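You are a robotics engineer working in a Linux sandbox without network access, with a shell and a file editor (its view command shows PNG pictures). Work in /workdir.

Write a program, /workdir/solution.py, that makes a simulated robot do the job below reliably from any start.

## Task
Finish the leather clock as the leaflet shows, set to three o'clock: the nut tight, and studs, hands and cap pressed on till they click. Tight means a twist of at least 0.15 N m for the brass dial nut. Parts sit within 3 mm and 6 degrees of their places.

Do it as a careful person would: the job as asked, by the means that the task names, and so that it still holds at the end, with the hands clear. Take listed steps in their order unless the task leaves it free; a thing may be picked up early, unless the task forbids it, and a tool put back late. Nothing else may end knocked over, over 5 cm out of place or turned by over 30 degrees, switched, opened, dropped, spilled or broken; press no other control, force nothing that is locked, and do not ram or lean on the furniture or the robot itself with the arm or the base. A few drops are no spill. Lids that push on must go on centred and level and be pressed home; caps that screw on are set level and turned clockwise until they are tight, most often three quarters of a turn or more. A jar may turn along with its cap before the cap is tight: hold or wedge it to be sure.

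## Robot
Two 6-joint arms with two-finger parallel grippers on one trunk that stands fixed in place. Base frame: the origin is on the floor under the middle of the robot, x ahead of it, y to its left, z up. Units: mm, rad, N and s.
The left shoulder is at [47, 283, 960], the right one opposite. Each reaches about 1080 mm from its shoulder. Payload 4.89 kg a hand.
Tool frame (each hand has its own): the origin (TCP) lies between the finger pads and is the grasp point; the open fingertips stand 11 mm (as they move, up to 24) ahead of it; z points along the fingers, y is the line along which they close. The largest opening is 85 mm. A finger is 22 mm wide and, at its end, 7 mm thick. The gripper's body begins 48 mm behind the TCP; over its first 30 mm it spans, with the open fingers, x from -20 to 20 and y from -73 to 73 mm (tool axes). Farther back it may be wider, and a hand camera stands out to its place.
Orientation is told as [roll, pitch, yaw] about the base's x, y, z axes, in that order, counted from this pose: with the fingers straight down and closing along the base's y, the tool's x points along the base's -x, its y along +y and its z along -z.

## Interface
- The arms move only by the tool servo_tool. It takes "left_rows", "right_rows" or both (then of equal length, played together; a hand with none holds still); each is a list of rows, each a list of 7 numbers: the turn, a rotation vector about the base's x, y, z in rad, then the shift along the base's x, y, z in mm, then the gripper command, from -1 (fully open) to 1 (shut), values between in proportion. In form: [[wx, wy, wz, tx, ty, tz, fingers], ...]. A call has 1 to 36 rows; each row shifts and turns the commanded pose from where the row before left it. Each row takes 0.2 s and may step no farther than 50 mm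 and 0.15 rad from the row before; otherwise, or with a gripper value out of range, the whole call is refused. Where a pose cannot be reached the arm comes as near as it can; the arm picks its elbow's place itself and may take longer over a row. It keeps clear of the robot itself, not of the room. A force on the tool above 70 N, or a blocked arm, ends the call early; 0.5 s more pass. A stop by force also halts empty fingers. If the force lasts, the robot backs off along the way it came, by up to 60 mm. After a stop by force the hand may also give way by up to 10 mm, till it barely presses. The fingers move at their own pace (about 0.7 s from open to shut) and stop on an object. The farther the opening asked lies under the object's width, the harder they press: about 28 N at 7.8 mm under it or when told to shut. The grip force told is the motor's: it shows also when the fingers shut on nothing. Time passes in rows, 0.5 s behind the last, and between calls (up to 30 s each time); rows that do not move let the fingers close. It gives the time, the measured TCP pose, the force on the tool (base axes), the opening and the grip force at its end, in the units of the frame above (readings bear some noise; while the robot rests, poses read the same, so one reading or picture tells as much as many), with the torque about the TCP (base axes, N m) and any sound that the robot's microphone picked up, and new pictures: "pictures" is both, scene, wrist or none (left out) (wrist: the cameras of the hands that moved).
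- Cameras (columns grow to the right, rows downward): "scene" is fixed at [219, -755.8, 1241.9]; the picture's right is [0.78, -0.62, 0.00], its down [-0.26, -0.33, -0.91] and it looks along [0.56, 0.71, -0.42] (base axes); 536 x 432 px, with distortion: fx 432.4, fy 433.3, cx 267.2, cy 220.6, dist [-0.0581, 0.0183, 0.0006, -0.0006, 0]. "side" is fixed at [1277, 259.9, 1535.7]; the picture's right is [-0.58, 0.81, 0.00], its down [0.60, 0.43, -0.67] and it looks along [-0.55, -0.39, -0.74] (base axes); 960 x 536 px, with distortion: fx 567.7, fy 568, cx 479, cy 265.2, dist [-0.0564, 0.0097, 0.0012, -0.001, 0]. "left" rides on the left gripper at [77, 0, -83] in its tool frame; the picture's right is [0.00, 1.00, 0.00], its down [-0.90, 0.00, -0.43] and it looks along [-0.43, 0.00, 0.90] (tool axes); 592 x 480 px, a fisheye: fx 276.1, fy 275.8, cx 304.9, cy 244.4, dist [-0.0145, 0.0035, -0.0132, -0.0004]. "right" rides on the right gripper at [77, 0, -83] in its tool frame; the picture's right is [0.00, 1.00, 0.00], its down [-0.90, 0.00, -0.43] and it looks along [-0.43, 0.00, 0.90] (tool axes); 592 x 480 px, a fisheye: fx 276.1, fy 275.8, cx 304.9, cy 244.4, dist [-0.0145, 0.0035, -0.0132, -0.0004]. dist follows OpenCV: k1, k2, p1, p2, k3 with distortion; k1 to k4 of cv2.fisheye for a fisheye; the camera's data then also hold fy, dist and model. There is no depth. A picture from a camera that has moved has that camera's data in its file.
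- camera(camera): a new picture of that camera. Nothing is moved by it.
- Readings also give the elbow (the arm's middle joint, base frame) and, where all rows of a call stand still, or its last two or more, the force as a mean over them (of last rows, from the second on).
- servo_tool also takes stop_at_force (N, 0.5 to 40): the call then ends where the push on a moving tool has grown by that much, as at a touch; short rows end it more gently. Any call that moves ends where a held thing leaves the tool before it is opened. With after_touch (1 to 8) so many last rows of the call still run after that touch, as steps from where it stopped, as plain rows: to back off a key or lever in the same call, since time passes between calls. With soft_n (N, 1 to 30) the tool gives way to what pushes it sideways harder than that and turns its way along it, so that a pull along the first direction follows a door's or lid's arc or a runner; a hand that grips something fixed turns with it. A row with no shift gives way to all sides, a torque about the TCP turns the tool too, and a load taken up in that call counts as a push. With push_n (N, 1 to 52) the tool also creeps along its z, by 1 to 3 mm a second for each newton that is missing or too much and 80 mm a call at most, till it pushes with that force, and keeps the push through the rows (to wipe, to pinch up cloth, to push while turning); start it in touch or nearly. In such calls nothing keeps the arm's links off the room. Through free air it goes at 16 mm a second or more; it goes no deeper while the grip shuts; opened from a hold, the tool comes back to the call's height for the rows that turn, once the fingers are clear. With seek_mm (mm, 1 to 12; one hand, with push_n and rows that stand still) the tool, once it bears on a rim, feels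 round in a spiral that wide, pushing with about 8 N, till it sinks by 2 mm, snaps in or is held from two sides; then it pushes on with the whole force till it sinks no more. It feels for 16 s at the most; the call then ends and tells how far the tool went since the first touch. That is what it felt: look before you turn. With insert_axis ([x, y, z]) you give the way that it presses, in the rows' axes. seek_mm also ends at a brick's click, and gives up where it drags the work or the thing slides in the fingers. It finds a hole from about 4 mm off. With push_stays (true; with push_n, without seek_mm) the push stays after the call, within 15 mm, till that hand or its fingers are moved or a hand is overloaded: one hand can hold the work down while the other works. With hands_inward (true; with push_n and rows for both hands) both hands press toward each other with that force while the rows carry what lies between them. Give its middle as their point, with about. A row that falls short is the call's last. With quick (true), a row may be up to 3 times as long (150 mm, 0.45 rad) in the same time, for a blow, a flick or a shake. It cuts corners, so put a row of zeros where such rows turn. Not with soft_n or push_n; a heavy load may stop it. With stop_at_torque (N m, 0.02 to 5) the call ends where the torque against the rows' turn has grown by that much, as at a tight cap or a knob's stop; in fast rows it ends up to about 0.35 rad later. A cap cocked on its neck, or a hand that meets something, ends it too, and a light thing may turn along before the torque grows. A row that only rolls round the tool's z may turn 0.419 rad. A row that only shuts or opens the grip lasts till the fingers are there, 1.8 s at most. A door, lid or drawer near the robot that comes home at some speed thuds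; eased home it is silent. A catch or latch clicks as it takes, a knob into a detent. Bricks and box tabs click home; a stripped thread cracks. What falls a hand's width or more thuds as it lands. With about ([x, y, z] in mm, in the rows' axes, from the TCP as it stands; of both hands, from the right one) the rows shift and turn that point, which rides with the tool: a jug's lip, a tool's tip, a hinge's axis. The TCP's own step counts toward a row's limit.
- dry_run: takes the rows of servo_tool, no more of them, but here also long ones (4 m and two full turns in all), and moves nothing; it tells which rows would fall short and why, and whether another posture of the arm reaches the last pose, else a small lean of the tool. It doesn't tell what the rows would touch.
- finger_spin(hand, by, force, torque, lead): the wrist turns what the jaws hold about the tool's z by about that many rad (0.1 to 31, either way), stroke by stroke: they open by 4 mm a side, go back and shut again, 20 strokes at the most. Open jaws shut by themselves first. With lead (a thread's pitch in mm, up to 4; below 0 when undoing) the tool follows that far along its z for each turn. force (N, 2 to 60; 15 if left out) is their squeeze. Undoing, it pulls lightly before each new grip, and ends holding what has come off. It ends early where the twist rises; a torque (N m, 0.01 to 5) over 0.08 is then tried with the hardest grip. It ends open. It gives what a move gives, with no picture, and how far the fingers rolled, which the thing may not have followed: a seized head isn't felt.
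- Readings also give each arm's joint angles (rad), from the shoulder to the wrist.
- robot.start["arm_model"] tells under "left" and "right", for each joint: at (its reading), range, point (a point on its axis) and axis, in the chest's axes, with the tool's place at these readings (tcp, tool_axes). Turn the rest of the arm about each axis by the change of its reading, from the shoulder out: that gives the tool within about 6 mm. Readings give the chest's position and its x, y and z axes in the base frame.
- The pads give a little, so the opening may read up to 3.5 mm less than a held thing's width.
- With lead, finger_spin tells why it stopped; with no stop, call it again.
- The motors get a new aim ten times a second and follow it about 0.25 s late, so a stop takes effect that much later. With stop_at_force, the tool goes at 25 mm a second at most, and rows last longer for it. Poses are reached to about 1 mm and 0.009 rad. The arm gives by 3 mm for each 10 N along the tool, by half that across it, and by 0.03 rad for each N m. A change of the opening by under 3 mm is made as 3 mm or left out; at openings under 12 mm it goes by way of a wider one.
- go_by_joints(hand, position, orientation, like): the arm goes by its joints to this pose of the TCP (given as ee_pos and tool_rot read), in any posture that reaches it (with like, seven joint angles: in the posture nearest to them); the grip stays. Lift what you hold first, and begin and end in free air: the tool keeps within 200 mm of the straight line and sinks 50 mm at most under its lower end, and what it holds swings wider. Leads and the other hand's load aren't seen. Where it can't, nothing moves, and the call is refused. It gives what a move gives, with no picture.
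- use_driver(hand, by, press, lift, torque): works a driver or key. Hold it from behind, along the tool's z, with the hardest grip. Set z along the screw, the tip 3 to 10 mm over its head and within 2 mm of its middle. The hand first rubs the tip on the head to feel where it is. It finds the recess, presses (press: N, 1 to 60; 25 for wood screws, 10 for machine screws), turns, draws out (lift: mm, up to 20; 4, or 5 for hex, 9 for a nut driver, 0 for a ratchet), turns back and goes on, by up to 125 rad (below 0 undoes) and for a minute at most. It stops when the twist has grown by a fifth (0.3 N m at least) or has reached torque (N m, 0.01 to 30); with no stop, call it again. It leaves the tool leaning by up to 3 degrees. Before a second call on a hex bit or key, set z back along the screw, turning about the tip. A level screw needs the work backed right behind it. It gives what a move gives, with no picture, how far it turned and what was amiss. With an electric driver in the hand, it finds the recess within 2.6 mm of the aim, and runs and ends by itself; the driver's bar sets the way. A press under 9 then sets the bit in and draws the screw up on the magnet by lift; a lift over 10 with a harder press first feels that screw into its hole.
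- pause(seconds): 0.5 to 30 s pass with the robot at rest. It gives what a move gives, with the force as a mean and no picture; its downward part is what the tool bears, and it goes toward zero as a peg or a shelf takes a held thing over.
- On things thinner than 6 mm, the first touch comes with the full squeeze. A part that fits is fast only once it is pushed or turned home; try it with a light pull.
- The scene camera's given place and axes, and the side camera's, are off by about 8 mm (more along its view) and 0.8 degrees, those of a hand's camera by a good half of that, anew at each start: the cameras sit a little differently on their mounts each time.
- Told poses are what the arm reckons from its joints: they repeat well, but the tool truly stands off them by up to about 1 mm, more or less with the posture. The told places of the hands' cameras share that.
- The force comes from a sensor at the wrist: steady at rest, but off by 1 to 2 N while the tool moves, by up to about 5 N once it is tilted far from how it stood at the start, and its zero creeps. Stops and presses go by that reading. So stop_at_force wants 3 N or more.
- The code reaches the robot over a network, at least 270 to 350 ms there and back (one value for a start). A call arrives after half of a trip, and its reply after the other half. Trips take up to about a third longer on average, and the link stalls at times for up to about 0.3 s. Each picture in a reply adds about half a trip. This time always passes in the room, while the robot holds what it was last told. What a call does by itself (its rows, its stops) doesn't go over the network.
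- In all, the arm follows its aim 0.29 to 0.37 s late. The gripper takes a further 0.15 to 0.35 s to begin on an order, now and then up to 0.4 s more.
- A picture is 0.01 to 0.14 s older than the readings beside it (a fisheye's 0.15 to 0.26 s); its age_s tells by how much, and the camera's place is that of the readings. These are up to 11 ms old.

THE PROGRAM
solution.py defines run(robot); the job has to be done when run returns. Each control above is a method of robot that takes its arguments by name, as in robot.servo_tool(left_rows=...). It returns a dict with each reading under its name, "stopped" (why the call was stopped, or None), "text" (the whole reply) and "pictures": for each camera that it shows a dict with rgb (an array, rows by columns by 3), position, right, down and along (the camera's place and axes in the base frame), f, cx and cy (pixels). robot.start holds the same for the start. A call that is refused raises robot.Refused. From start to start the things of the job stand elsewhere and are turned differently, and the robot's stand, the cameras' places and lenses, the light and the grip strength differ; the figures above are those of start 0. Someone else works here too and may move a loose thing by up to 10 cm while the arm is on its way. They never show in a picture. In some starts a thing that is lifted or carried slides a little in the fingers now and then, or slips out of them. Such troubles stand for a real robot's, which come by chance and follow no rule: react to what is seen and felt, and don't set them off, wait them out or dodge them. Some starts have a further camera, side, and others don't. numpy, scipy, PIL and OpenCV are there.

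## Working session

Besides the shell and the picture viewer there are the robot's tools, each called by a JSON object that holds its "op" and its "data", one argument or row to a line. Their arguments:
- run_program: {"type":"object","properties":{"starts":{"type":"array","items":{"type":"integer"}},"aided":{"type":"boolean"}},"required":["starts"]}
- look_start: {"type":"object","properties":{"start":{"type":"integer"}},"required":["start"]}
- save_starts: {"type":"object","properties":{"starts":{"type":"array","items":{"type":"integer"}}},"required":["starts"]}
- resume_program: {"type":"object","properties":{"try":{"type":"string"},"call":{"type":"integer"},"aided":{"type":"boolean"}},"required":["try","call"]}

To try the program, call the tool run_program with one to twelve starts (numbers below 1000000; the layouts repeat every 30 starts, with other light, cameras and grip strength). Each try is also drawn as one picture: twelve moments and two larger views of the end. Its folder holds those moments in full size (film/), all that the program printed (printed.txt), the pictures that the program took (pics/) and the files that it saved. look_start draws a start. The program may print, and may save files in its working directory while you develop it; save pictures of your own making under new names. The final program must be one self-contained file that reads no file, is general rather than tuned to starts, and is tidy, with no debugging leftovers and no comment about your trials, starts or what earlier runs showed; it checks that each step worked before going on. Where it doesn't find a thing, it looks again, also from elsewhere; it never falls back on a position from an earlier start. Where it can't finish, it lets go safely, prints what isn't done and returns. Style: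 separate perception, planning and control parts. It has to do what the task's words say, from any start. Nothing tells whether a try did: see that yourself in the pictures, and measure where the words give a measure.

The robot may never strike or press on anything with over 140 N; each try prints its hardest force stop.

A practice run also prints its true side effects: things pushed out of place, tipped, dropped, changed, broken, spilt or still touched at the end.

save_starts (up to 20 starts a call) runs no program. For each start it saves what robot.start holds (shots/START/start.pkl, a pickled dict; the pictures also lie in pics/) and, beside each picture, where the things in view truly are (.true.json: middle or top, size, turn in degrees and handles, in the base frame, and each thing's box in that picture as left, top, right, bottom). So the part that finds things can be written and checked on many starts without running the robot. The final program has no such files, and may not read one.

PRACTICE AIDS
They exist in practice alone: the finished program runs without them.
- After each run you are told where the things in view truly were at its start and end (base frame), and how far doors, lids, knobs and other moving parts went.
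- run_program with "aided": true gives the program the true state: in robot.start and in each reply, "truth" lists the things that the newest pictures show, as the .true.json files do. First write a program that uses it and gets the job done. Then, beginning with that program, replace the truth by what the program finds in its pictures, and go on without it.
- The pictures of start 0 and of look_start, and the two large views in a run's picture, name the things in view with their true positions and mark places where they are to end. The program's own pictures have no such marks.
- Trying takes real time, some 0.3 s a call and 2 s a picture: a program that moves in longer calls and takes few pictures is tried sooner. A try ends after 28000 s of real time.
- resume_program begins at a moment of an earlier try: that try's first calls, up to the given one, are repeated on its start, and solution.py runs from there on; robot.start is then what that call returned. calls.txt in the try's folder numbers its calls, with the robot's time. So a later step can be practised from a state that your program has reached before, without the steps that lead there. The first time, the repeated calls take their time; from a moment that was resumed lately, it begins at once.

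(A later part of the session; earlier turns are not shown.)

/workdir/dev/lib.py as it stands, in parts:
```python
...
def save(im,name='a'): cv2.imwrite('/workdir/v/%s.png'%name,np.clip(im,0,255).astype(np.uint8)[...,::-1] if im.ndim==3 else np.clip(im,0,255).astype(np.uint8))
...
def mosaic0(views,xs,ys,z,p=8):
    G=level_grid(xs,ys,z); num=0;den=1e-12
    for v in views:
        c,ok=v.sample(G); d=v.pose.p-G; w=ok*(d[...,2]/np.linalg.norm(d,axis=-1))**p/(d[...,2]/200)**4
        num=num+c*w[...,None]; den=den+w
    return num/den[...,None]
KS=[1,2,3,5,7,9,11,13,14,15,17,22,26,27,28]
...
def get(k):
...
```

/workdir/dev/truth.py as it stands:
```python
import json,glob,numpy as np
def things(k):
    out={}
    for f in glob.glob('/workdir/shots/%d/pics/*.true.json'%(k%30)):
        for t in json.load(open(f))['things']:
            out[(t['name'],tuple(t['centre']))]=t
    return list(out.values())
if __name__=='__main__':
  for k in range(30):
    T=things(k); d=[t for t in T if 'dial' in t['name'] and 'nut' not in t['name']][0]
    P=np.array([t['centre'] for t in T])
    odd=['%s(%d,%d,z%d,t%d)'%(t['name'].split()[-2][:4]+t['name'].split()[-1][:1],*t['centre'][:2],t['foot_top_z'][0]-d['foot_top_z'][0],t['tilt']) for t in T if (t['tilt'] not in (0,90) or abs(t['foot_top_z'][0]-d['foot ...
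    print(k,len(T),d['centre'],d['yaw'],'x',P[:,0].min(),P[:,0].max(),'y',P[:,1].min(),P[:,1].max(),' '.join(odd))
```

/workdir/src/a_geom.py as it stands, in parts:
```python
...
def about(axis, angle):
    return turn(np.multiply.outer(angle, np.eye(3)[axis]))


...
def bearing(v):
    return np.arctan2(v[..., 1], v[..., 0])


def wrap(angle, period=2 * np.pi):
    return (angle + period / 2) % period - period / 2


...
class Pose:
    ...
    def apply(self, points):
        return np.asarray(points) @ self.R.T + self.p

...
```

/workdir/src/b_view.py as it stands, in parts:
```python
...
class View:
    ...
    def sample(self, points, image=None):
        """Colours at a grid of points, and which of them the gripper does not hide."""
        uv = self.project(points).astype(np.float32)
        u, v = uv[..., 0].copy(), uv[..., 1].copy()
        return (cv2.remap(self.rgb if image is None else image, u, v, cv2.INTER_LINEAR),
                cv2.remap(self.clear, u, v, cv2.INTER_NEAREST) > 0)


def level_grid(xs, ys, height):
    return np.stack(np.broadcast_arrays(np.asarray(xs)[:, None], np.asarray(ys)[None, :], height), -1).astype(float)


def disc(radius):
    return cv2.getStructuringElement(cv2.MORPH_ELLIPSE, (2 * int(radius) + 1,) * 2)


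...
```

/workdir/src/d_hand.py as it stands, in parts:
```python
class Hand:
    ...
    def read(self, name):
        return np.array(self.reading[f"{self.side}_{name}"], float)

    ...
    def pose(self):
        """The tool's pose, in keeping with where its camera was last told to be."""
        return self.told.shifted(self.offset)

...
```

View /workdir/v/a.png

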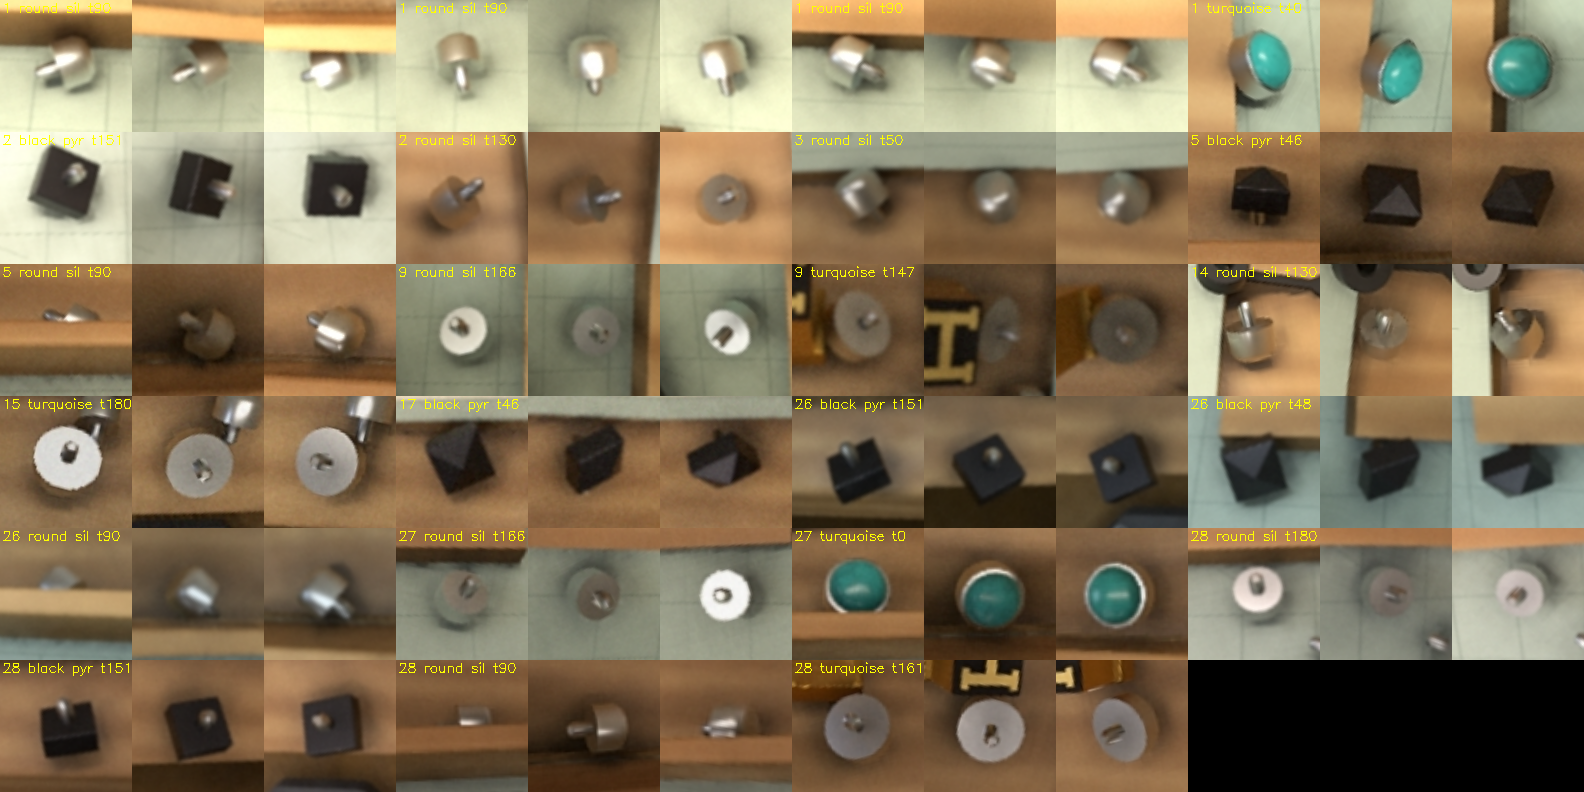

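```bash
cd /workdir; cat > /tmp/x.py <<'EOF'
exec(open('/workdir/dev/lib.py').read())
def fit_mat(views,level):
    xs,ys=np.arange(520.,1120),np.arange(-680.,600)
    G=level_grid(xs,ys,level); st=[]
    for v in views:
        l=np.log(v.rgb+6); s,ok=v.sample(G,l[...,0]-l[...,2]); d=v.pose.p-G
        ok&=d[...,2]>.6*np.linalg.norm(d,axis=-1)
        st.append(np.where(ok,s,9))
    s=np.min(st,0); 
    g=(s<.42).astype(np.uint8); g=cv2.morphologyEx(g,cv2.MORPH_OPEN,disc(5))
    n,lab,stt,_=cv2.connectedComponentsWithStats(g); m=(lab==1+stt[1:,4].argmax()).astype(np.uint8)
    pts=np.argwhere(m).astype(np.float32); (cx,cy),(w,h),a=cv2.minAreaRect(pts)
    a=wrap(np.radians(a),np.pi/2); c=np.array([cx+xs[0],cy+ys[0],level])
    for it in range(2):
        P=Pose(c,about(2,a)); us,vs=np.arange(-210.,210,.5),np.arange(-410.,410,.5)
        W=P.apply(level_grid(us,vs,0)); im=cv2.remap(np.clip((.6-s)/.35,0,1).astype(np.float32),(W[...,1]-ys[0]).astype(np.float32),(W[...,0]-xs[0]).astype(np.float32),1)
        fr=-150-im[us<-150].sum(0)*.5; k=np.abs(vs)<350
        sl=np.median((fr[k][700:]-fr[k][:700])/350); a-=sl
    f=np.median(fr[k]); b=np.median((150+im[us>=150].sum(0)*.5)[k]); k2=np.abs(us)<150
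    r=np.median((-350-im[:,vs<-350].sum(1)*.5)[k2]); l=np.median((350+im[:,vs>=350].sum(1)*.5)[k2])
    P=Pose(P.apply([f,(r+l)/2,0]),about(2,a))
    return P,b-f,l-r,s,xs,ys
import pickle
out={}
for k in KS:
    D,cal=get(k); vs=[d['view'] for d in D if d['tag']=='survey']
    P,dx,dy,s,xs,ys=fit_mat(vs,743.5); out[k]=P
    us,vs_=np.arange(150.,320,.5),np.arange(-340.,340,.5); W=P.apply(level_grid(us,vs_,0)); im=cv2.remap(np.clip((s-.25)/.35,0,1).astype(np.float32),(W[...,1]-ys[0]).astype(np.float32),(W[...,0]-xs[0]).astype(np.float32),1)
    B=[]
    for sg in (-1,1):
        a=im[:,(sg*vs_>190)&(sg*vs_<280)]; b=im[(us>200)&(us<270)]
        B+=[235-np.median(a[us<235].sum(0))/2,235+np.median(a[us>=235].sum(0))/2,235-np.median(b[:,(sg*vs_<235)&(sg*vs_>145)].sum(1))/2,235+np.median(b[:,sg*vs_>=235].sum(1))/2]
    print(k,P.p,np.degrees(bearing(P.R[:,0])).round(2),round(dx,1),round(dy,1),np.array(B))
pickle.dump({k:(P.p,P.R) for k,P in out.items()},open('/tmp/mats.pkl','wb'))
EOF
python /tmp/x.py
```

```text
Traceback (most recent call last):
  File "/tmp/x.py", line 27, in <module>
    P,dx,dy,s,xs,ys=fit_mat(vs,743.5); out[k]=P
                    ~~~~~~~^^^^^^^^^^
  File "/tmp/x.py", line 18, in fit_mat
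    sl=np.median((fr[k][700:]-fr[k][:700])/350); a-=sl
                  ~~~~~~~~~~~^~~~~~~~~~~~
ValueError: operands could not be broadcast together with shapes (699,) (700,) 
```

```bash
cd /workdir; ls; ls src dev; wc -l src/*; cat src/a_geom.py
```

```text
dev
pics
runs
shots
solution.py
src
start0
v
dev:
base.py
cal0.py
cal1.py
e1.py
e10.py
e11.py
e12.py
e2.py
e3.py
e4.py
e5.py
e6.py
e7.py
e8.py
e9.py
lib.py
sheet.py
t1.py
t2.py
t3.py
tools.py
truth.py

src:
a_geom.py
b_view.py
d_hand.py
  101 src/a_geom.py
  161 src/b_view.py
   84 src/d_hand.py
  346 total
import numpy as np
import cv2
from scipy.optimize import least_squares
from scipy.spatial.transform import Rotation

UP = np.array([0.0, 0.0, 1.0])
DOWNWARD = np.diag([-1.0, 1.0, -1.0])
MIRROR = np.diag([1.0, -1.0, 1.0])
SIDES = ("right", "left")


def unit(v):
    v = np.asarray(v, float)
    return v / np.maximum(np.linalg.norm(v, axis=-1, keepdims=True), 1e-9)


def turn(vector):
    return Rotation.from_rotvec(vector).as_matrix()


def turn_between(first, second):
    return Rotation.from_matrix(second @ np.swapaxes(first, -1, -2)).as_rotvec()


def about(axis, angle):
    return turn(np.multiply.outer(angle, np.eye(3)[axis]))


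def heading(angle):
    angle = np.asarray(angle, float)
    return np.stack([np.cos(angle), np.sin(angle), np.zeros_like(angle)], -1)


def bearing(v):
    return np.arctan2(v[..., 1], v[..., 0])


def wrap(angle, period=2 * np.pi):
    return (angle + period / 2) % period - period / 2


def frame(z, x):
    """Axes with the given z and an x as near to the given one as can be."""
    z = unit(z)
    x = unit(x - z * np.sum(z * x, -1, keepdims=True))
    return np.stack(np.broadcast_arrays(x, np.cross(z, x), z), -1)


class Pose:
    def __init__(self, p, R):
        self.p, self.R = np.array(p, float), np.array(R, float)

    def __matmul__(self, other):
        return Pose(self.p + self.R @ other.p, self.R @ other.R)

    def inverse(self):
        return Pose(-self.R.T @ self.p, self.R.T)

    def apply(self, points):
        return np.asarray(points) @ self.R.T + self.p

    def shifted(self, offset):
        return Pose(self.p + offset, self.R)


BASE = np.array([60.0, -420.0, 960.0])
UPPER_ARM, FOREARM, SIDE_STEP, WRIST_LINK, HAND_LENGTH = 425.0, 392.0, 134.0, 100.0, 242.0
JOINT_LOW = np.array([-2.96, -1.65, 0.035, -1.15, -2.96, -3.05])
JOINT_HIGH = np.array([2.96, 1.95, 2.86, 4.76, 2.96, 3.05])
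CAMERA_MOUNT = Pose([76.9, 0.0, -83.3], np.array([[0, 1, 0], [-0.9028, 0, -0.43], [-0.43, 0, 0.9028]]).T)


def fingertip(width):
    """How far the fingertips stand ahead of the TCP at this opening."""
    return np.sqrt(57.5 ** 2 - (37 - (85.4 - width) / 2) ** 2) - 33


def joints_for(side, p, R):
    """Joint angles for tool poses, and how far (rad) the nearest joint stays from its limit."""
    if side == "left":
        p, R = p @ MIRROR, MIRROR @ R @ MIRROR
    wrist = p - HAND_LENGTH * R[..., :, 2] - BASE
    out = np.maximum(np.hypot(wrist[..., 0], wrist[..., 1]), SIDE_STEP + 1)
    swing = bearing(wrist) - np.arcsin(SIDE_STEP / out)
    M = about(2, -swing) @ R @ DOWNWARD
    pitch = np.arctan2(M[..., 0, 2], M[..., 2, 2])
    r = np.sqrt(out ** 2 - SIDE_STEP ** 2) - WRIST_LINK * np.cos(pitch)
    h = wrist[..., 2] + WRIST_LINK * np.sin(pitch)
    stretch = (r * r + h * h - UPPER_ARM ** 2 - FOREARM ** 2) / (2 * UPPER_ARM * FOREARM)
    elbow = np.arccos(np.clip(stretch, -1, 1))
    shoulder = np.arctan2(r, h) - np.arctan2(FOREARM * np.sin(elbow), UPPER_ARM + FOREARM * np.cos(elbow))
    q = np.stack([swing, shoulder, elbow, shoulder + elbow - pitch, np.pi / 2 + np.arcsin(np.clip(M[..., 1, 2], -1, 1)),
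                  np.arctan2(-M[..., 1, 0], M[..., 1, 1])], -1)
    room = np.minimum(q - JOINT_LOW, JOINT_HIGH - q).min(-1)
    return q, np.minimum(room, 1.2 - np.abs(q[..., 4] - np.pi / 2)) - np.maximum(stretch - 1, 0)


def tool_axes_for(side, q):
    pitch = q[..., 1] + q[..., 2] - q[..., 3]
    R = about(2, q[..., 0]) @ about(1, pitch) @ about(0, np.pi / 2 - q[..., 4]) @ about(2, -q[..., 5]) @ DOWNWARD
    return MIRROR @ R @ MIRROR if side == "left" else R
```

```bash
cd /workdir; cat src/b_view.py; cat src/d_hand.py
```

```text
def gripper_pieces(width):
    """Convex pieces (corner points in tool axes) that enclose the gripper at this opening."""
    tip, half = fingertip(width), width / 2
    pieces = []
    for s in (-1, 1):
        for corners in (
                [(11, half, tip), (11, half + 7, tip), (11, half + 7, tip - 38), (11, half, tip - 38)],
                [(11, half + 7, tip - 3), (11, half + 13.5, tip - 7), (11, half + 15, tip - 30), (11, half + 7, tip - 38)],
                [(14, half + 14, tip - 26), (14, half + 32, tip - 42), (14, half + 32, tip - 57), (20, half, tip - 57),
                 (20, half, tip - 36)],
                [(20, half + 32, tip - 50), (20, 75, -52), (20, 75, -92), (20, 0, -92), (20, 0, -48), (20, half, tip - 50)]):
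            pieces.append(np.array([(k * x, s * y, z) for x, y, z in corners for k in (-1, 1)]))
    ring = 39 * heading(np.arange(12) * np.pi / 6)
    pieces.append(np.vstack([ring + [0, 0, -62], ring + [0, 0, -200]]))
    for low, high in (((30, -20, -117), (102, 20, -77)), ((-57, -20, -122), (-30, 20, -77))):
        pieces.append(np.array([(x, y, z) for x in (low[0], high[0]) for y in (low[1], high[1]) for z in (low[2], high[2])]))
    return pieces


class View:
    """A hand camera's picture with the pose it was taken from."""

    def __init__(self, picture, width, mount):
        self.rgb = np.asarray(picture["rgb"], np.float32)
        self.focal = np.array([picture["f"], picture["fy"]])
        self.centre = np.array([picture["cx"], picture["cy"]])
        self.dist = np.array(picture["dist"], float)
        self.told = Pose(picture["position"], np.array([picture["right"], picture["down"], picture["along"]]).T)
        self.width = width
        self.set_mount(mount)

    def set_mount(self, mount):
        self.pose = self.told @ mount
        self.tool = self.told @ CAMERA_MOUNT.inverse()
        rows, cols = np.indices(self.rgb.shape[:2])
        self.clear = (np.hypot(cols - self.centre[0], rows - self.centre[1]) < 280).astype(np.uint8)
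        for piece in gripper_pieces(self.width)[:8]:
            edges = (piece[:, None, None] + np.linspace(0, 1, 5)[:, None] * (piece[None, :, None] - piece[:, None, None]))
            outline = cv2.convexHull(self.project(self.tool.apply(edges.reshape(-1, 3))).astype(np.float32))
            cv2.fillConvexPoly(self.clear, np.round(outline).astype(np.int32), 0)
        self.clear[410:] = 0
        self.clear = cv2.erode(self.clear, np.ones((7, 7), np.uint8), borderValue=0)

    def bent(self, angle):
        a = angle * angle
        return angle * (1 + a * (self.dist[0] + a * (self.dist[1] + a * (self.dist[2] + a * self.dist[3]))))

    def project(self, points, pose=None):
        pose = pose or self.pose
        c = (points - pose.p) @ pose.R
        off_axis = np.hypot(c[..., 0], c[..., 1]) + 1e-9
        angle = np.arctan2(off_axis, c[..., 2])
        radius = self.bent(np.minimum(angle, 1.3)) + np.maximum(angle - 1.3, 0)
        return c[..., :2] * (radius / off_axis)[..., None] * self.focal + self.centre

    def on_level(self, pixels, height):
        """Where the rays through these pixels meet a level plane."""
        m = (pixels - self.centre) / self.focal
        radius = np.linalg.norm(m, axis=-1, keepdims=True) + 1e-9
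        angle = radius
        for _ in range(6):
            angle = angle - (self.bent(angle) - radius)
        rays = np.concatenate([m / radius * np.sin(angle), np.cos(angle)], -1) @ self.pose.R.T
        return self.pose.p + rays * ((height - self.pose.p[2]) / np.minimum(rays[..., 2], -1e-3))[..., None]

    def sample(self, points, image=None):
        """Colours at a grid of points, and which of them the gripper does not hide."""
        uv = self.project(points).astype(np.float32)
        u, v = uv[..., 0].copy(), uv[..., 1].copy()
        return (cv2.remap(self.rgb if image is None else image, u, v, cv2.INTER_LINEAR),
                cv2.remap(self.clear, u, v, cv2.INTER_NEAREST) > 0)


def level_grid(xs, ys, height):
    return np.stack(np.broadcast_arrays(np.asarray(xs)[:, None], np.asarray(ys)[None, :], height), -1).astype(float)


def disc(radius):
    return cv2.getStructuringElement(cv2.MORPH_ELLIPSE, (2 * int(radius) + 1,) * 2)


def blur(image, sigma):
    return cv2.GaussianBlur(np.asarray(image, np.float32), (0, 0), sigma)


def dark_spots(view):
    """Pixel positions of small dark spots on bright orange ground."""
    red = view.rgb[..., 0]
    ground = cv2.morphologyEx(blur(view.rgb, 0.8), cv2.MORPH_CLOSE, disc(9))
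    depth = 1 - red / np.maximum(ground[..., 0], 1)
    spots = (depth > 0.5) & (ground[..., 0] > 60) & (ground[..., 0] > 1.3 * ground[..., 2]) & (view.clear > 0)
    count, labels, stats, _ = cv2.connectedComponentsWithStats(spots.astype(np.uint8))
    found = []
    for i in range(1, count):
        x, y, w, h, area = stats[i]
        if 3 <= area < 250 and area > 0.55 * w * h and max(w, h) < 3 * min(w, h):
            box = np.s_[y - 1:y + h + 1, x - 1:x + w + 1]
            weight = cv2.dilate((labels[box] == i).astype(np.uint8), np.ones((3, 3))) * np.clip(depth[box] - 0.2, 0, 0.55)
            rows, cols = np.indices(weight.shape)
            found.append([x - 1 + np.average(cols, weights=weight), y - 1 + np.average(rows, weights=weight)])
    return np.array(found).reshape(-1, 2)


DIAL_RADIUS, HOLE_CIRCLE, DIAL_HEIGHT = 115.0, 86.0, 30.0
HOUR = np.pi / 6


def hole_places(centre, angle):
    """The twelve holes, clockwise from twelve o'clock."""
    return centre + HOLE_CIRCLE * heading(angle - np.arange(12) * HOUR)


def find_hole_ring(view):
    """Centre and turn of the dial's ring of holes in one picture, its height from the ring's size."""
    level = view.pose.p[2] - 300
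    spots = view.on_level(dark_spots(view), level) @ [1, 1j, 0]
    first, second = np.nonzero(~np.eye(len(spots), dtype=bool))
    if len(first) < 12:
        return None
    step = np.exp(2j * HOUR)
    centres = (spots[second] - step * spots[first]) / (1 - step)
    arms = spots[first] - centres
    rings = centres[:, None] + arms[:, None] * np.exp(1j * HOUR * np.arange(12))
    misses = np.abs(rings[:, :, None] - spots).min(2) / np.abs(arms)[:, None]
    votes = np.clip(1 - (misses / 0.08) ** 2, 0, 1).sum(1) * (np.abs(arms) > 40) * (np.abs(arms) < 220)
    best = votes.argmax()
    if votes[best] < 6:
        return None
    seen = np.array([centres[best].real, centres[best].imag, level])
    return view.pose.p + (seen - view.pose.p) * HOLE_CIRCLE / abs(arms[best]), np.angle(arms[best])


def calibrate(views):
    """The camera's true seat on its hand, from several looks at the dial's holes; also the dial's centre and turn."""
    rings = [(view, find_hole_ring(view)) for view in views]
    rings = [(view, ring) for view, ring in rings if ring]
    if not rings:
        return None
    last = rings[-1][1]
    rings = [(view, ring) for view, ring in rings if np.linalg.norm((ring[0] - last[0])[:2]) < 25]
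    pairs = []
    for view, (centre, angle) in rings:
        spots = dark_spots(view)
        gaps = np.linalg.norm(view.project(hole_places(centre, last[1] + wrap(angle - last[1], HOUR)))[:, None] - spots, axis=2)
        seen = gaps.min(1) < 12
        pairs.append((view, seen, spots[gaps.argmin(1)][seen]))

    def misfit(x):
        mount = Pose(x[:3], turn(x[3:6] / 300))
        holes = hole_places(x[6:9], x[9] / 100)
        return np.concatenate([(view.project(holes[seen], view.told @ mount) - spots).ravel()
                               for view, seen, spots in pairs] + [x[:6] * 0.02])

    fit = least_squares(misfit, np.r_[np.zeros(6), last[0], 100 * last[1]], loss="soft_l1", f_scale=0.5)
    ends = np.cumsum([2 * seen.sum() for _, seen, _ in pairs])
    worst = max(np.median(np.abs(part)) for part in np.split(fit.fun, ends)[:-1])
    if len(pairs) < 4 or worst > 0.8:
        return None
    return Pose(fit.x[:3], turn(fit.x[3:6] / 300)), fit.x[6:9], fit.x[9] / 100


class Hand:
    """One arm with its gripper and camera."""

    def __init__(self, robot, side):
        self.robot, self.side = robot, side
        self.reading = robot.start
        self.aim = self.told
        self.opening = 85.0 if self.read("grip_force") < 5 else 0.0
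        self.offset = np.zeros(3)
        self.mount = Pose(np.zeros(3), np.eye(3))
        self.sounds = []
        self.stopped = None

    def read(self, name):
        return np.array(self.reading[f"{self.side}_{name}"], float)

    @property
    def told(self):
        return Pose(self.read("ee_pos"), Rotation.from_euler("xyz", self.read("tool_rot")).as_matrix() @ DOWNWARD)

    @property
    def pose(self):
        """The tool's pose, in keeping with where its camera was last told to be."""
        return self.told.shifted(self.offset)

    @property
    def width(self):
        return float(self.read("width"))

    @property
    def force(self):
        return self.read("mean force" if f"{self.side}_mean force" in self.reading else "force")

    def note(self, reply):
        self.reading = reply
        self.stopped = reply["stopped"]
        if reply.get("heard"):
            self.sounds.append(str(reply["heard"]))
        return reply

    def play(self, steps, **options):
        """Sends steps (turn and shift) in as few calls as can be."""
        fingers = float(np.clip(1 - 2 * self.opening / 85, -1, 1))
        rows = [[float(v) for v in step] + [fingers] for step in steps]
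        for first in range(0, len(rows), 36):
            self.note(self.robot.servo_tool(**{f"{self.side}_rows": rows[first:first + 36]}, **options))
            if self.stopped:
                break
        if self.stopped or options.get("push_n"):
            self.aim = self.told

    def follow(self, poses, step=45.0, rest=0, free=True, **options):
        steps = []
        for pose in poses:
            pose = pose.shifted(-self.offset)
            move = np.r_[turn_between(self.aim.R, pose.R), pose.p - self.aim.p]
            count = int(max(1, np.ceil(np.linalg.norm(move[:3]) / 0.145), np.ceil(np.linalg.norm(move[3:]) / step)))
            steps += [move / count] * count
            self.aim = pose
        self.play(steps + [np.zeros(6)] * rest, **options)
        if free:
            told = self.told
            self.aim = Pose(self.aim.p + 0.4 * (told.p - self.aim.p), turn(0.3 * turn_between(self.aim.R, told.R)) @ self.aim.R)
        return not self.stopped

    def settle(self, pose, tolerance=0.35, tries=3):
        """Works off what the arm falls short of a pose."""
        for _ in range(tries):
            error = pose.p - self.pose.p
            if np.linalg.norm(error) < tolerance or np.linalg.norm(error) > 6:
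                break
            self.follow([Pose(self.aim.p + self.offset + error, pose.R)], rest=1)

    def grip(self, opening):
        self.opening = opening
        self.play([np.zeros(6)])

    def look(self):
        picture = self.robot.camera(camera=self.side)["pictures"][self.side]
        told = Pose(picture["position"], np.array([picture["right"], picture["down"], picture["along"]]).T)
        self.offset = (told @ CAMERA_MOUNT.inverse()).p - self.told.p
        return picture, told
```

```bash
cd /workdir; cat dev/lib.py; cat dev/t2.py; cat dev/truth.py; cat /tmp/x.py
```

```text
import pickle,glob,os,time,sys
for _f in sorted(glob.glob('/workdir/src/[abc]_*.py')): exec(compile(open(_f).read(),_f,'exec'))
sys.path.insert(0,'/workdir/dev')
from truth import things
np.set_printoptions(precision=2,suppress=True,linewidth=170)
IDENT=Pose(np.zeros(3),np.eye(3))
def survey_data(k):
    f=sorted(glob.glob('/workdir/runs/*_start%d/data.pkl'%k))[-1]
    D=pickle.load(open(f,'rb'))
    for d in D: d['view']=View(d['pic'],d['state'][d['side']+'_width'],IDENT)
    cal={}
    for s in SIDES:
        cal[s]=calibrate([d['view'] for d in D if d['side']==s and d['tag'] in('cal','over')])
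        for d in D:
            if d['side']==s and cal[s]: d['view'].set_mount(cal[s][0])
    return D,cal
def save(im,name='a'): cv2.imwrite('/workdir/v/%s.png'%name,np.clip(im,0,255).astype(np.uint8)[...,::-1] if im.ndim==3 else np.clip(im,0,255).astype(np.uint8))
def tile(ims,cols):
    ims=list(ims); h=max(i.shape[0] for i in ims); w=max(i.shape[1] for i in ims)
    ims=[np.pad(i if i.ndim==3 else np.dstack([i]*3),((0,h-i.shape[0]),(0,w-i.shape[1]),(0,0))) for i in ims]
    while len(ims)%cols: ims.append(ims[0]*0)
    return np.vstack([np.hstack(ims[i:i+cols]) for i in range(0,len(ims),cols)])
def mosaic0(views,xs,ys,z,p=8):
    G=level_grid(xs,ys,z); num=0;den=1e-12
    for v in views:
        c,ok=v.sample(G); d=v.pose.p-G; w=ok*(d[...,2]/np.linalg.norm(d,axis=-1))**p/(d[...,2]/200)**4
        num=num+c*w[...,None]; den=den+w
    return num/den[...,None]
KS=[1,2,3,5,7,9,11,13,14,15,17,22,26,27,28]
_CAL={}
def get(k):
    D,cal=survey_data(k)
    for s in SIDES:
        if cal[s] is None:
            vs=[d['view'] for d in D if d['side']==s and d['tag'] in('cal','survey')]
            for n in range(1,5):
                cal[s]=calibrate(vs[n:7])
                if cal[s]: break
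            for d in D:
                if d['side']==s and cal[s]: d['view'].set_mount(cal[s][0])
    return D,cal
def closeups(D):
    out={}
    for d in D:
        if d['tag']=='close': out.setdefault(tuple(d['thing']['centre']),[]).append(d)
    res=[]
    for c,ds in out.items():
        t0=ds[0]['thing']; t=min([t for t in ds[1]['truth'] if t['name']==t0['name']] or [t0],key=lambda t:np.linalg.norm(np.array(t['centre'])-c))
        res.append((t,[d['view'] for d in ds]))
    return res
def crop(v,c,half=22,s=3):
    c=np.array(c,float); R=frame(c-v.pose.p,np.array([0,-1.,0])); a=np.arange(-half,half,1/s)
    return v.sample(c+a[None,:,None]*R[:,0]+a[:,None,None]*R[:,1])[0]
import time,pickle
def swing(h,goal,quick=False,**kw):
    s=h.pose
    q0,_=joints_for(h.side,s.p,s.R); q1,room=joints_for(h.side,goal.p,goal.R)
    if room<0.05: print('ROOM',room,q1)
    t=np.linspace(0,1,90)[1:,None]
    Rs=tool_axes_for(h.side,q0+t*(q1-q0)); ps=s.p+t*(goal.p-s.p)
    out=[];last=s
    for i in range(len(t)):
        if i==len(t)-1 or np.linalg.norm(turn_between(last.R,Rs[i+1]))>.14 or np.linalg.norm(ps[i+1]-last.p)>44:
            last=Pose(ps[i],Rs[i]); out.append(last)
    h.follow(out,**kw)
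def viewpoint(h,eye,target,spin=None,shaft=None):
    s,b,g=[a.ravel() for a in np.meshgrid(np.radians(np.arange(0,360,15)),np.radians(np.arange(-20,21,10)),np.radians(np.arange(-30,31,10)))]
    R=frame(np.array(target,float)-eye,-heading(s))@about(1,b)@about(0,g)
    p=eye-R@CAMERA_MOUNT.p
    q,room=joints_for(h.side,p,R); q0,_=joints_for(h.side,h.pose.p,h.pose.R)
    cost=(b/.3)**2+(g/.5)**2+(.5*np.abs(q-q0).max(1) if spin is None else 3*np.abs(q[:,5]-spin))+100*(room<.15)
    if shaft is not None:
        tips=p[:,None]+np.einsum('nij,kj->nki',R,np.array([[11,56,11],[-11,56,11],[11,-56,11],[-11,-56,11.]]))
        near=np.linalg.norm((p-shaft)[:,:2],axis=1)<110
        cost=cost+100*(tips[...,2].min(1)<np.where(near|(p[:,1]>300),825,790))
    i=cost.argmin()
    return None if cost[i]>50 else Pose(p[i],R[i])
def run(robot):
    H={s:Hand(robot,s) for s in SIDES}; data=[]; tm=np.zeros(3)
    PARK={'right':Pose([430,-520,1010],DOWNWARD),'left':Pose([430,520,1010],DOWNWARD)}
    def shot(h,pose,tag):
        if pose is None: print('none',tag); return
        t0=time.time(); s0=h.reading['time_s']; swing(h,pose); t1=time.time()
        r=robot.camera(camera=h.side); t2=time.time(); tm[:]+=[t1-t0,t2-t1,1]
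        data.append(dict(tag=tag,side=h.side,pic=r['pictures'][h.side],truth=r.get('truth'),state={k:v for k,v in h.reading.items() if k.startswith(h.side)}))
        return r
    d=[t for t in robot.start['truth'] if t['name']=='leather clock dial'][0]
    c=np.array([*d['centre'][:2],773.5])-11*heading(np.radians(d['yaw']+90))
    ALL=[t for t in robot.start['truth'] if t is not d]
    swing(H['left'],PARK['left'])
    for side,sg in (('right',-1),('left',1)):
        h=H[side]; base=np.array([60,420*sg,0]); u=unit((c-base)*[1,1,0]); v=np.cross(UP,u)*-sg
        shot(h,viewpoint(h,np.array([720,sg*120,1130]),[760,sg*120,740],0),'over')
        for du,dv,spin in ((-130,0,0),(-40,110,0.3),(-60,-90,-1.3),(-60,60,1.3),(-20,-20,2.6)):
            shot(h,viewpoint(h,c+du*u+dv*v+UP*185,c,spin),'cal')
        ys=np.array([15,145,275,405])*sg-65*(sg<0)*1-(-35 if sg>0 else 0)
        for x,yy in ((920,ys),(715,ys[::-1])):
            for y in yy: shot(h,viewpoint(h,np.array([x,y,975.]),[x,y,740],2.6),'survey')
        P=[t for t in ALL if (t['centre'][1]>0)==(sg>0)]
        P.sort(key=lambda t:np.arctan2(t['centre'][0]-800,-sg*(t['centre'][1]-sg*200)))
        for t in P:
            tg=np.array(t['centre'],float); a0=bearing(tg-base)
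            h.follow([Pose([*h.pose.p[:2],max(h.pose.p[2],875)],h.pose.R)]) if h.pose.p[2]<870 else 0
            for j,a in enumerate((np.pi,np.pi/3,-np.pi/3)):
                for hh in (150,170,195):
                    v=viewpoint(h,tg+70*heading(a0+a)+UP*hh,tg,None,c)
                    if v is not None: break
                if v is None: print('none'); continue
                if j==0 or np.linalg.norm(turn_between(h.pose.R,v.R))>.8:
                    if j: h.follow([Pose([*h.pose.p[:2],max(h.pose.p[2],875)],h.pose.R)])
                    swing(h,Pose([*v.p[:2],max(v.p[2],875)],v.R))
                shot(h,v,'close'); data[-1]['thing']=t
        h.follow([h.pose.shifted(UP*70)])
        swing(h,PARK[side])
    pickle.dump(data,open('data.pkl','wb')); print(tm.round(),h.reading['time_s'])
import json,glob,numpy as np
def things(k):
    out={}
    for f in glob.glob('/workdir/shots/%d/pics/*.true.json'%(k%30)):
        for t in json.load(open(f))['things']:
            out[(t['name'],tuple(t['centre']))]=t
    return list(out.values())
if __name__=='__main__':
  for k in range(30):
    T=things(k); d=[t for t in T if 'dial' in t['name'] and 'nut' not in t['name']][0]
    P=np.array([t['centre'] for t in T])
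    odd=['%s(%d,%d,z%d,t%d)'%(t['name'].split()[-2][:4]+t['name'].split()[-1][:1],*t['centre'][:2],t['foot_top_z'][0]-d['foot_top_z'][0],t['tilt']) for t in T if (t['tilt'] not in (0,90) or abs(t['foot_top_z'][0]-d['foot_top_z'][0])>2)]
    print(k,len(T),d['centre'],d['yaw'],'x',P[:,0].min(),P[:,0].max(),'y',P[:,1].min(),P[:,1].max(),' '.join(odd))
exec(open('/workdir/dev/lib.py').read())
def fit_mat(views,level):
    xs,ys=np.arange(520.,1120),np.arange(-680.,600)
    G=level_grid(xs,ys,level); st=[]
    for v in views:
        l=np.log(v.rgb+6); s,ok=v.sample(G,l[...,0]-l[...,2]); d=v.pose.p-G
        ok&=d[...,2]>.6*np.linalg.norm(d,axis=-1)
        st.append(np.where(ok,s,9))
    s=np.min(st,0); 
    g=(s<.42).astype(np.uint8); g=cv2.morphologyEx(g,cv2.MORPH_OPEN,disc(5))
    n,lab,stt,_=cv2.connectedComponentsWithStats(g); m=(lab==1+stt[1:,4].argmax()).astype(np.uint8)
    pts=np.argwhere(m).astype(np.float32); (cx,cy),(w,h),a=cv2.minAreaRect(pts)
    a=wrap(np.radians(a),np.pi/2); c=np.array([cx+xs[0],cy+ys[0],level])
    for it in range(2):
        P=Pose(c,about(2,a)); us,vs=np.arange(-210.,210,.5),np.arange(-410.,410,.5)
        W=P.apply(level_grid(us,vs,0)); im=cv2.remap(np.clip((.6-s)/.35,0,1).astype(np.float32),(W[...,1]-ys[0]).astype(np.float32),(W[...,0]-xs[0]).astype(np.float32),1)
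        fr=-150-im[us<-150].sum(0)*.5; k=np.abs(vs)<350
        sl=np.median((fr[k][700:]-fr[k][:700])/350); a-=sl
    f=np.median(fr[k]); b=np.median((150+im[us>=150].sum(0)*.5)[k]); k2=np.abs(us)<150
    r=np.median((-350-im[:,vs<-350].sum(1)*.5)[k2]); l=np.median((350+im[:,vs>=350].sum(1)*.5)[k2])
    P=Pose(P.apply([f,(r+l)/2,0]),about(2,a))
    return P,b-f,l-r,s,xs,ys
import pickle
out={}
for k in KS:
    D,cal=get(k); vs=[d['view'] for d in D if d['tag']=='survey']
    P,dx,dy,s,xs,ys=fit_mat(vs,743.5); out[k]=P
    us,vs_=np.arange(150.,320,.5),np.arange(-340.,340,.5); W=P.apply(level_grid(us,vs_,0)); im=cv2.remap(np.clip((s-.25)/.35,0,1).astype(np.float32),(W[...,1]-ys[0]).astype(np.float32),(W[...,0]-xs[0]).astype(np.float32),1)
    B=[]
    for sg in (-1,1):
        a=im[:,(sg*vs_>190)&(sg*vs_<280)]; b=im[(us>200)&(us<270)]
        B+=[235-np.median(a[us<235].sum(0))/2,235+np.median(a[us>=235].sum(0))/2,235-np.median(b[:,(sg*vs_<235)&(sg*vs_>145)].sum(1))/2,235+np.median(b[:,sg*vs_>=235].sum(1))/2]
    print(k,P.p,np.degrees(bearing(P.R[:,0])).round(2),round(dx,1),round(dy,1),np.array(B))
pickle.dump({k:(P.p,P.R) for k,P in out.items()},open('/tmp/mats.pkl','wb'))
```

```bash
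cd /workdir; sed -i 's/fr\[k\]\[700:\]-fr\[k\]\[:700\]/fr[k][699:1398]-fr[k][:699]/' /tmp/x.py; time python /tmp/x.py
```

```text
1 [ 644.05 -123.05  743.5 ] -1.85 346.8 744.5 [194.   275.8  186.42 304.79 184.3  286.97 162.55 303.94]
2 [634.28 -68.86 743.5 ] 0.12 359.3 760.3 [210.35 277.55 198.11 282.08 188.11 273.88 184.25 298.07]
3 [615.05 -65.81 743.5 ] 4.32 356.0 747.6 [182.76 286.04 170.   317.49 204.08 306.31 155.22 302.15]
5 [603.78 -22.51 743.5 ] -2.53 356.6 741.8 [203.12 306.76 157.23 304.97 184.43 287.25 164.88 312.53]
7 [626.12  69.2  743.5 ] -1.67 349.8 746.0 [191.44 294.45 159.64 307.91 181.15 284.49 164.85 311.28]
9 [618.67  10.78 743.5 ] -0.2 351.0 749.1 [188.63 290.84 166.84 313.47 188.45 291.01 159.14 305.11]
11 [642.69 -31.5  743.5 ] -1.54 346.4 744.1 [182.13 286.31 163.1  311.25 186.58 289.98 159.7  306.49]
13 [620.8  -39.53 743.5 ] -0.84 349.8 743.9 [190.01 293.48 161.09 308.42 181.81 285.02 162.35 308.12]
14 [ 627.64 -121.66  743.5 ] -3.65 347.8 742.4 [189.73 288.4  163.62 306.78 178.46 283.97 164.21 310.07]
15 [635.52 -29.27 743.5 ] -0.57 348.0 744.0 [181.81 286.27 163.87 312.05 186.25 290.89 158.74 304.11]
17 [631.93 -33.51 743.5 ] 0.48 347.5 747.5 [183.52 287.71 166.08 313.34 186.54 287.47 158.14 303.86]
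22 [ 638.28 -149.41  743.5 ] 1.0 348.1 744.5 [183.58 287.35 163.85 310.84 185.93 288.85 162.64 305.37]
26 [603.65  21.64 743.5 ] -5.4 374.0 768.4 [222.9  292.34 172.97 269.08 183.8  287.1  182.77 328.55]
27 [615.16 -42.6  743.5 ] -1.47 354.4 748.1 [197.22 300.08 159.89 310.22 185.04 288.93 167.07 313.47]
28 [618.83 -49.27 743.5 ] 1.26 349.9 743.4 [188.29 290.97 162.37 309.5  183.68 287.95 161.28 308.37]
real	0m43.009s
user	0m42.105s
sys	0m1.892s
```

View /workdir/start0/pics/000_side.png

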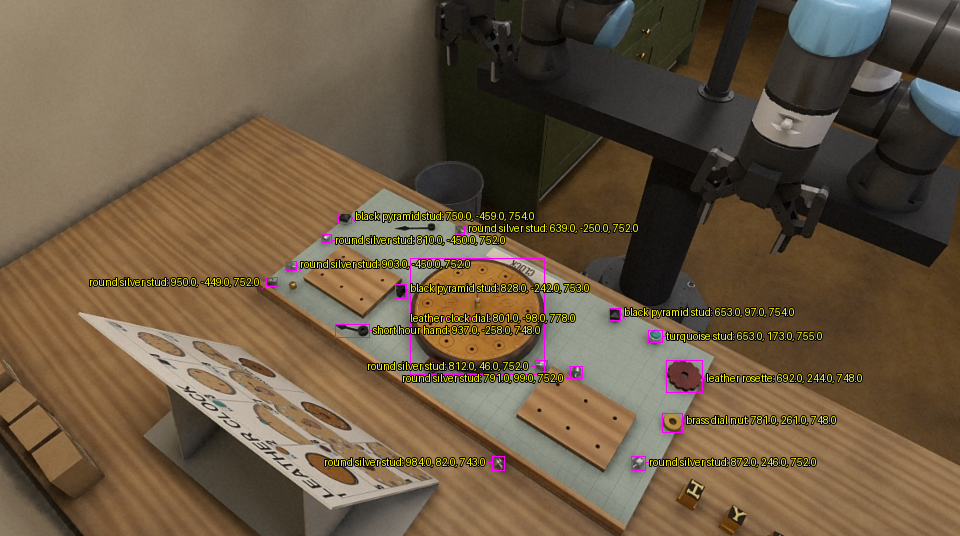

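```bash
cd /workdir; cat > /tmp/y.py <<'E'
exec(open('/workdir/dev/lib.py').read())
ims=[]
for k in (26,3):
    D,cal=get(k); vs=[d['view'] for d in D if d['tag']=='survey']
    ims.append(mosaic0(vs,np.arange(1100.,540,-1),np.arange(600.,-680,-1),743.5))
save(np.vstack(ims))
E
python /tmp/y.py
```

```text
(no output)
```

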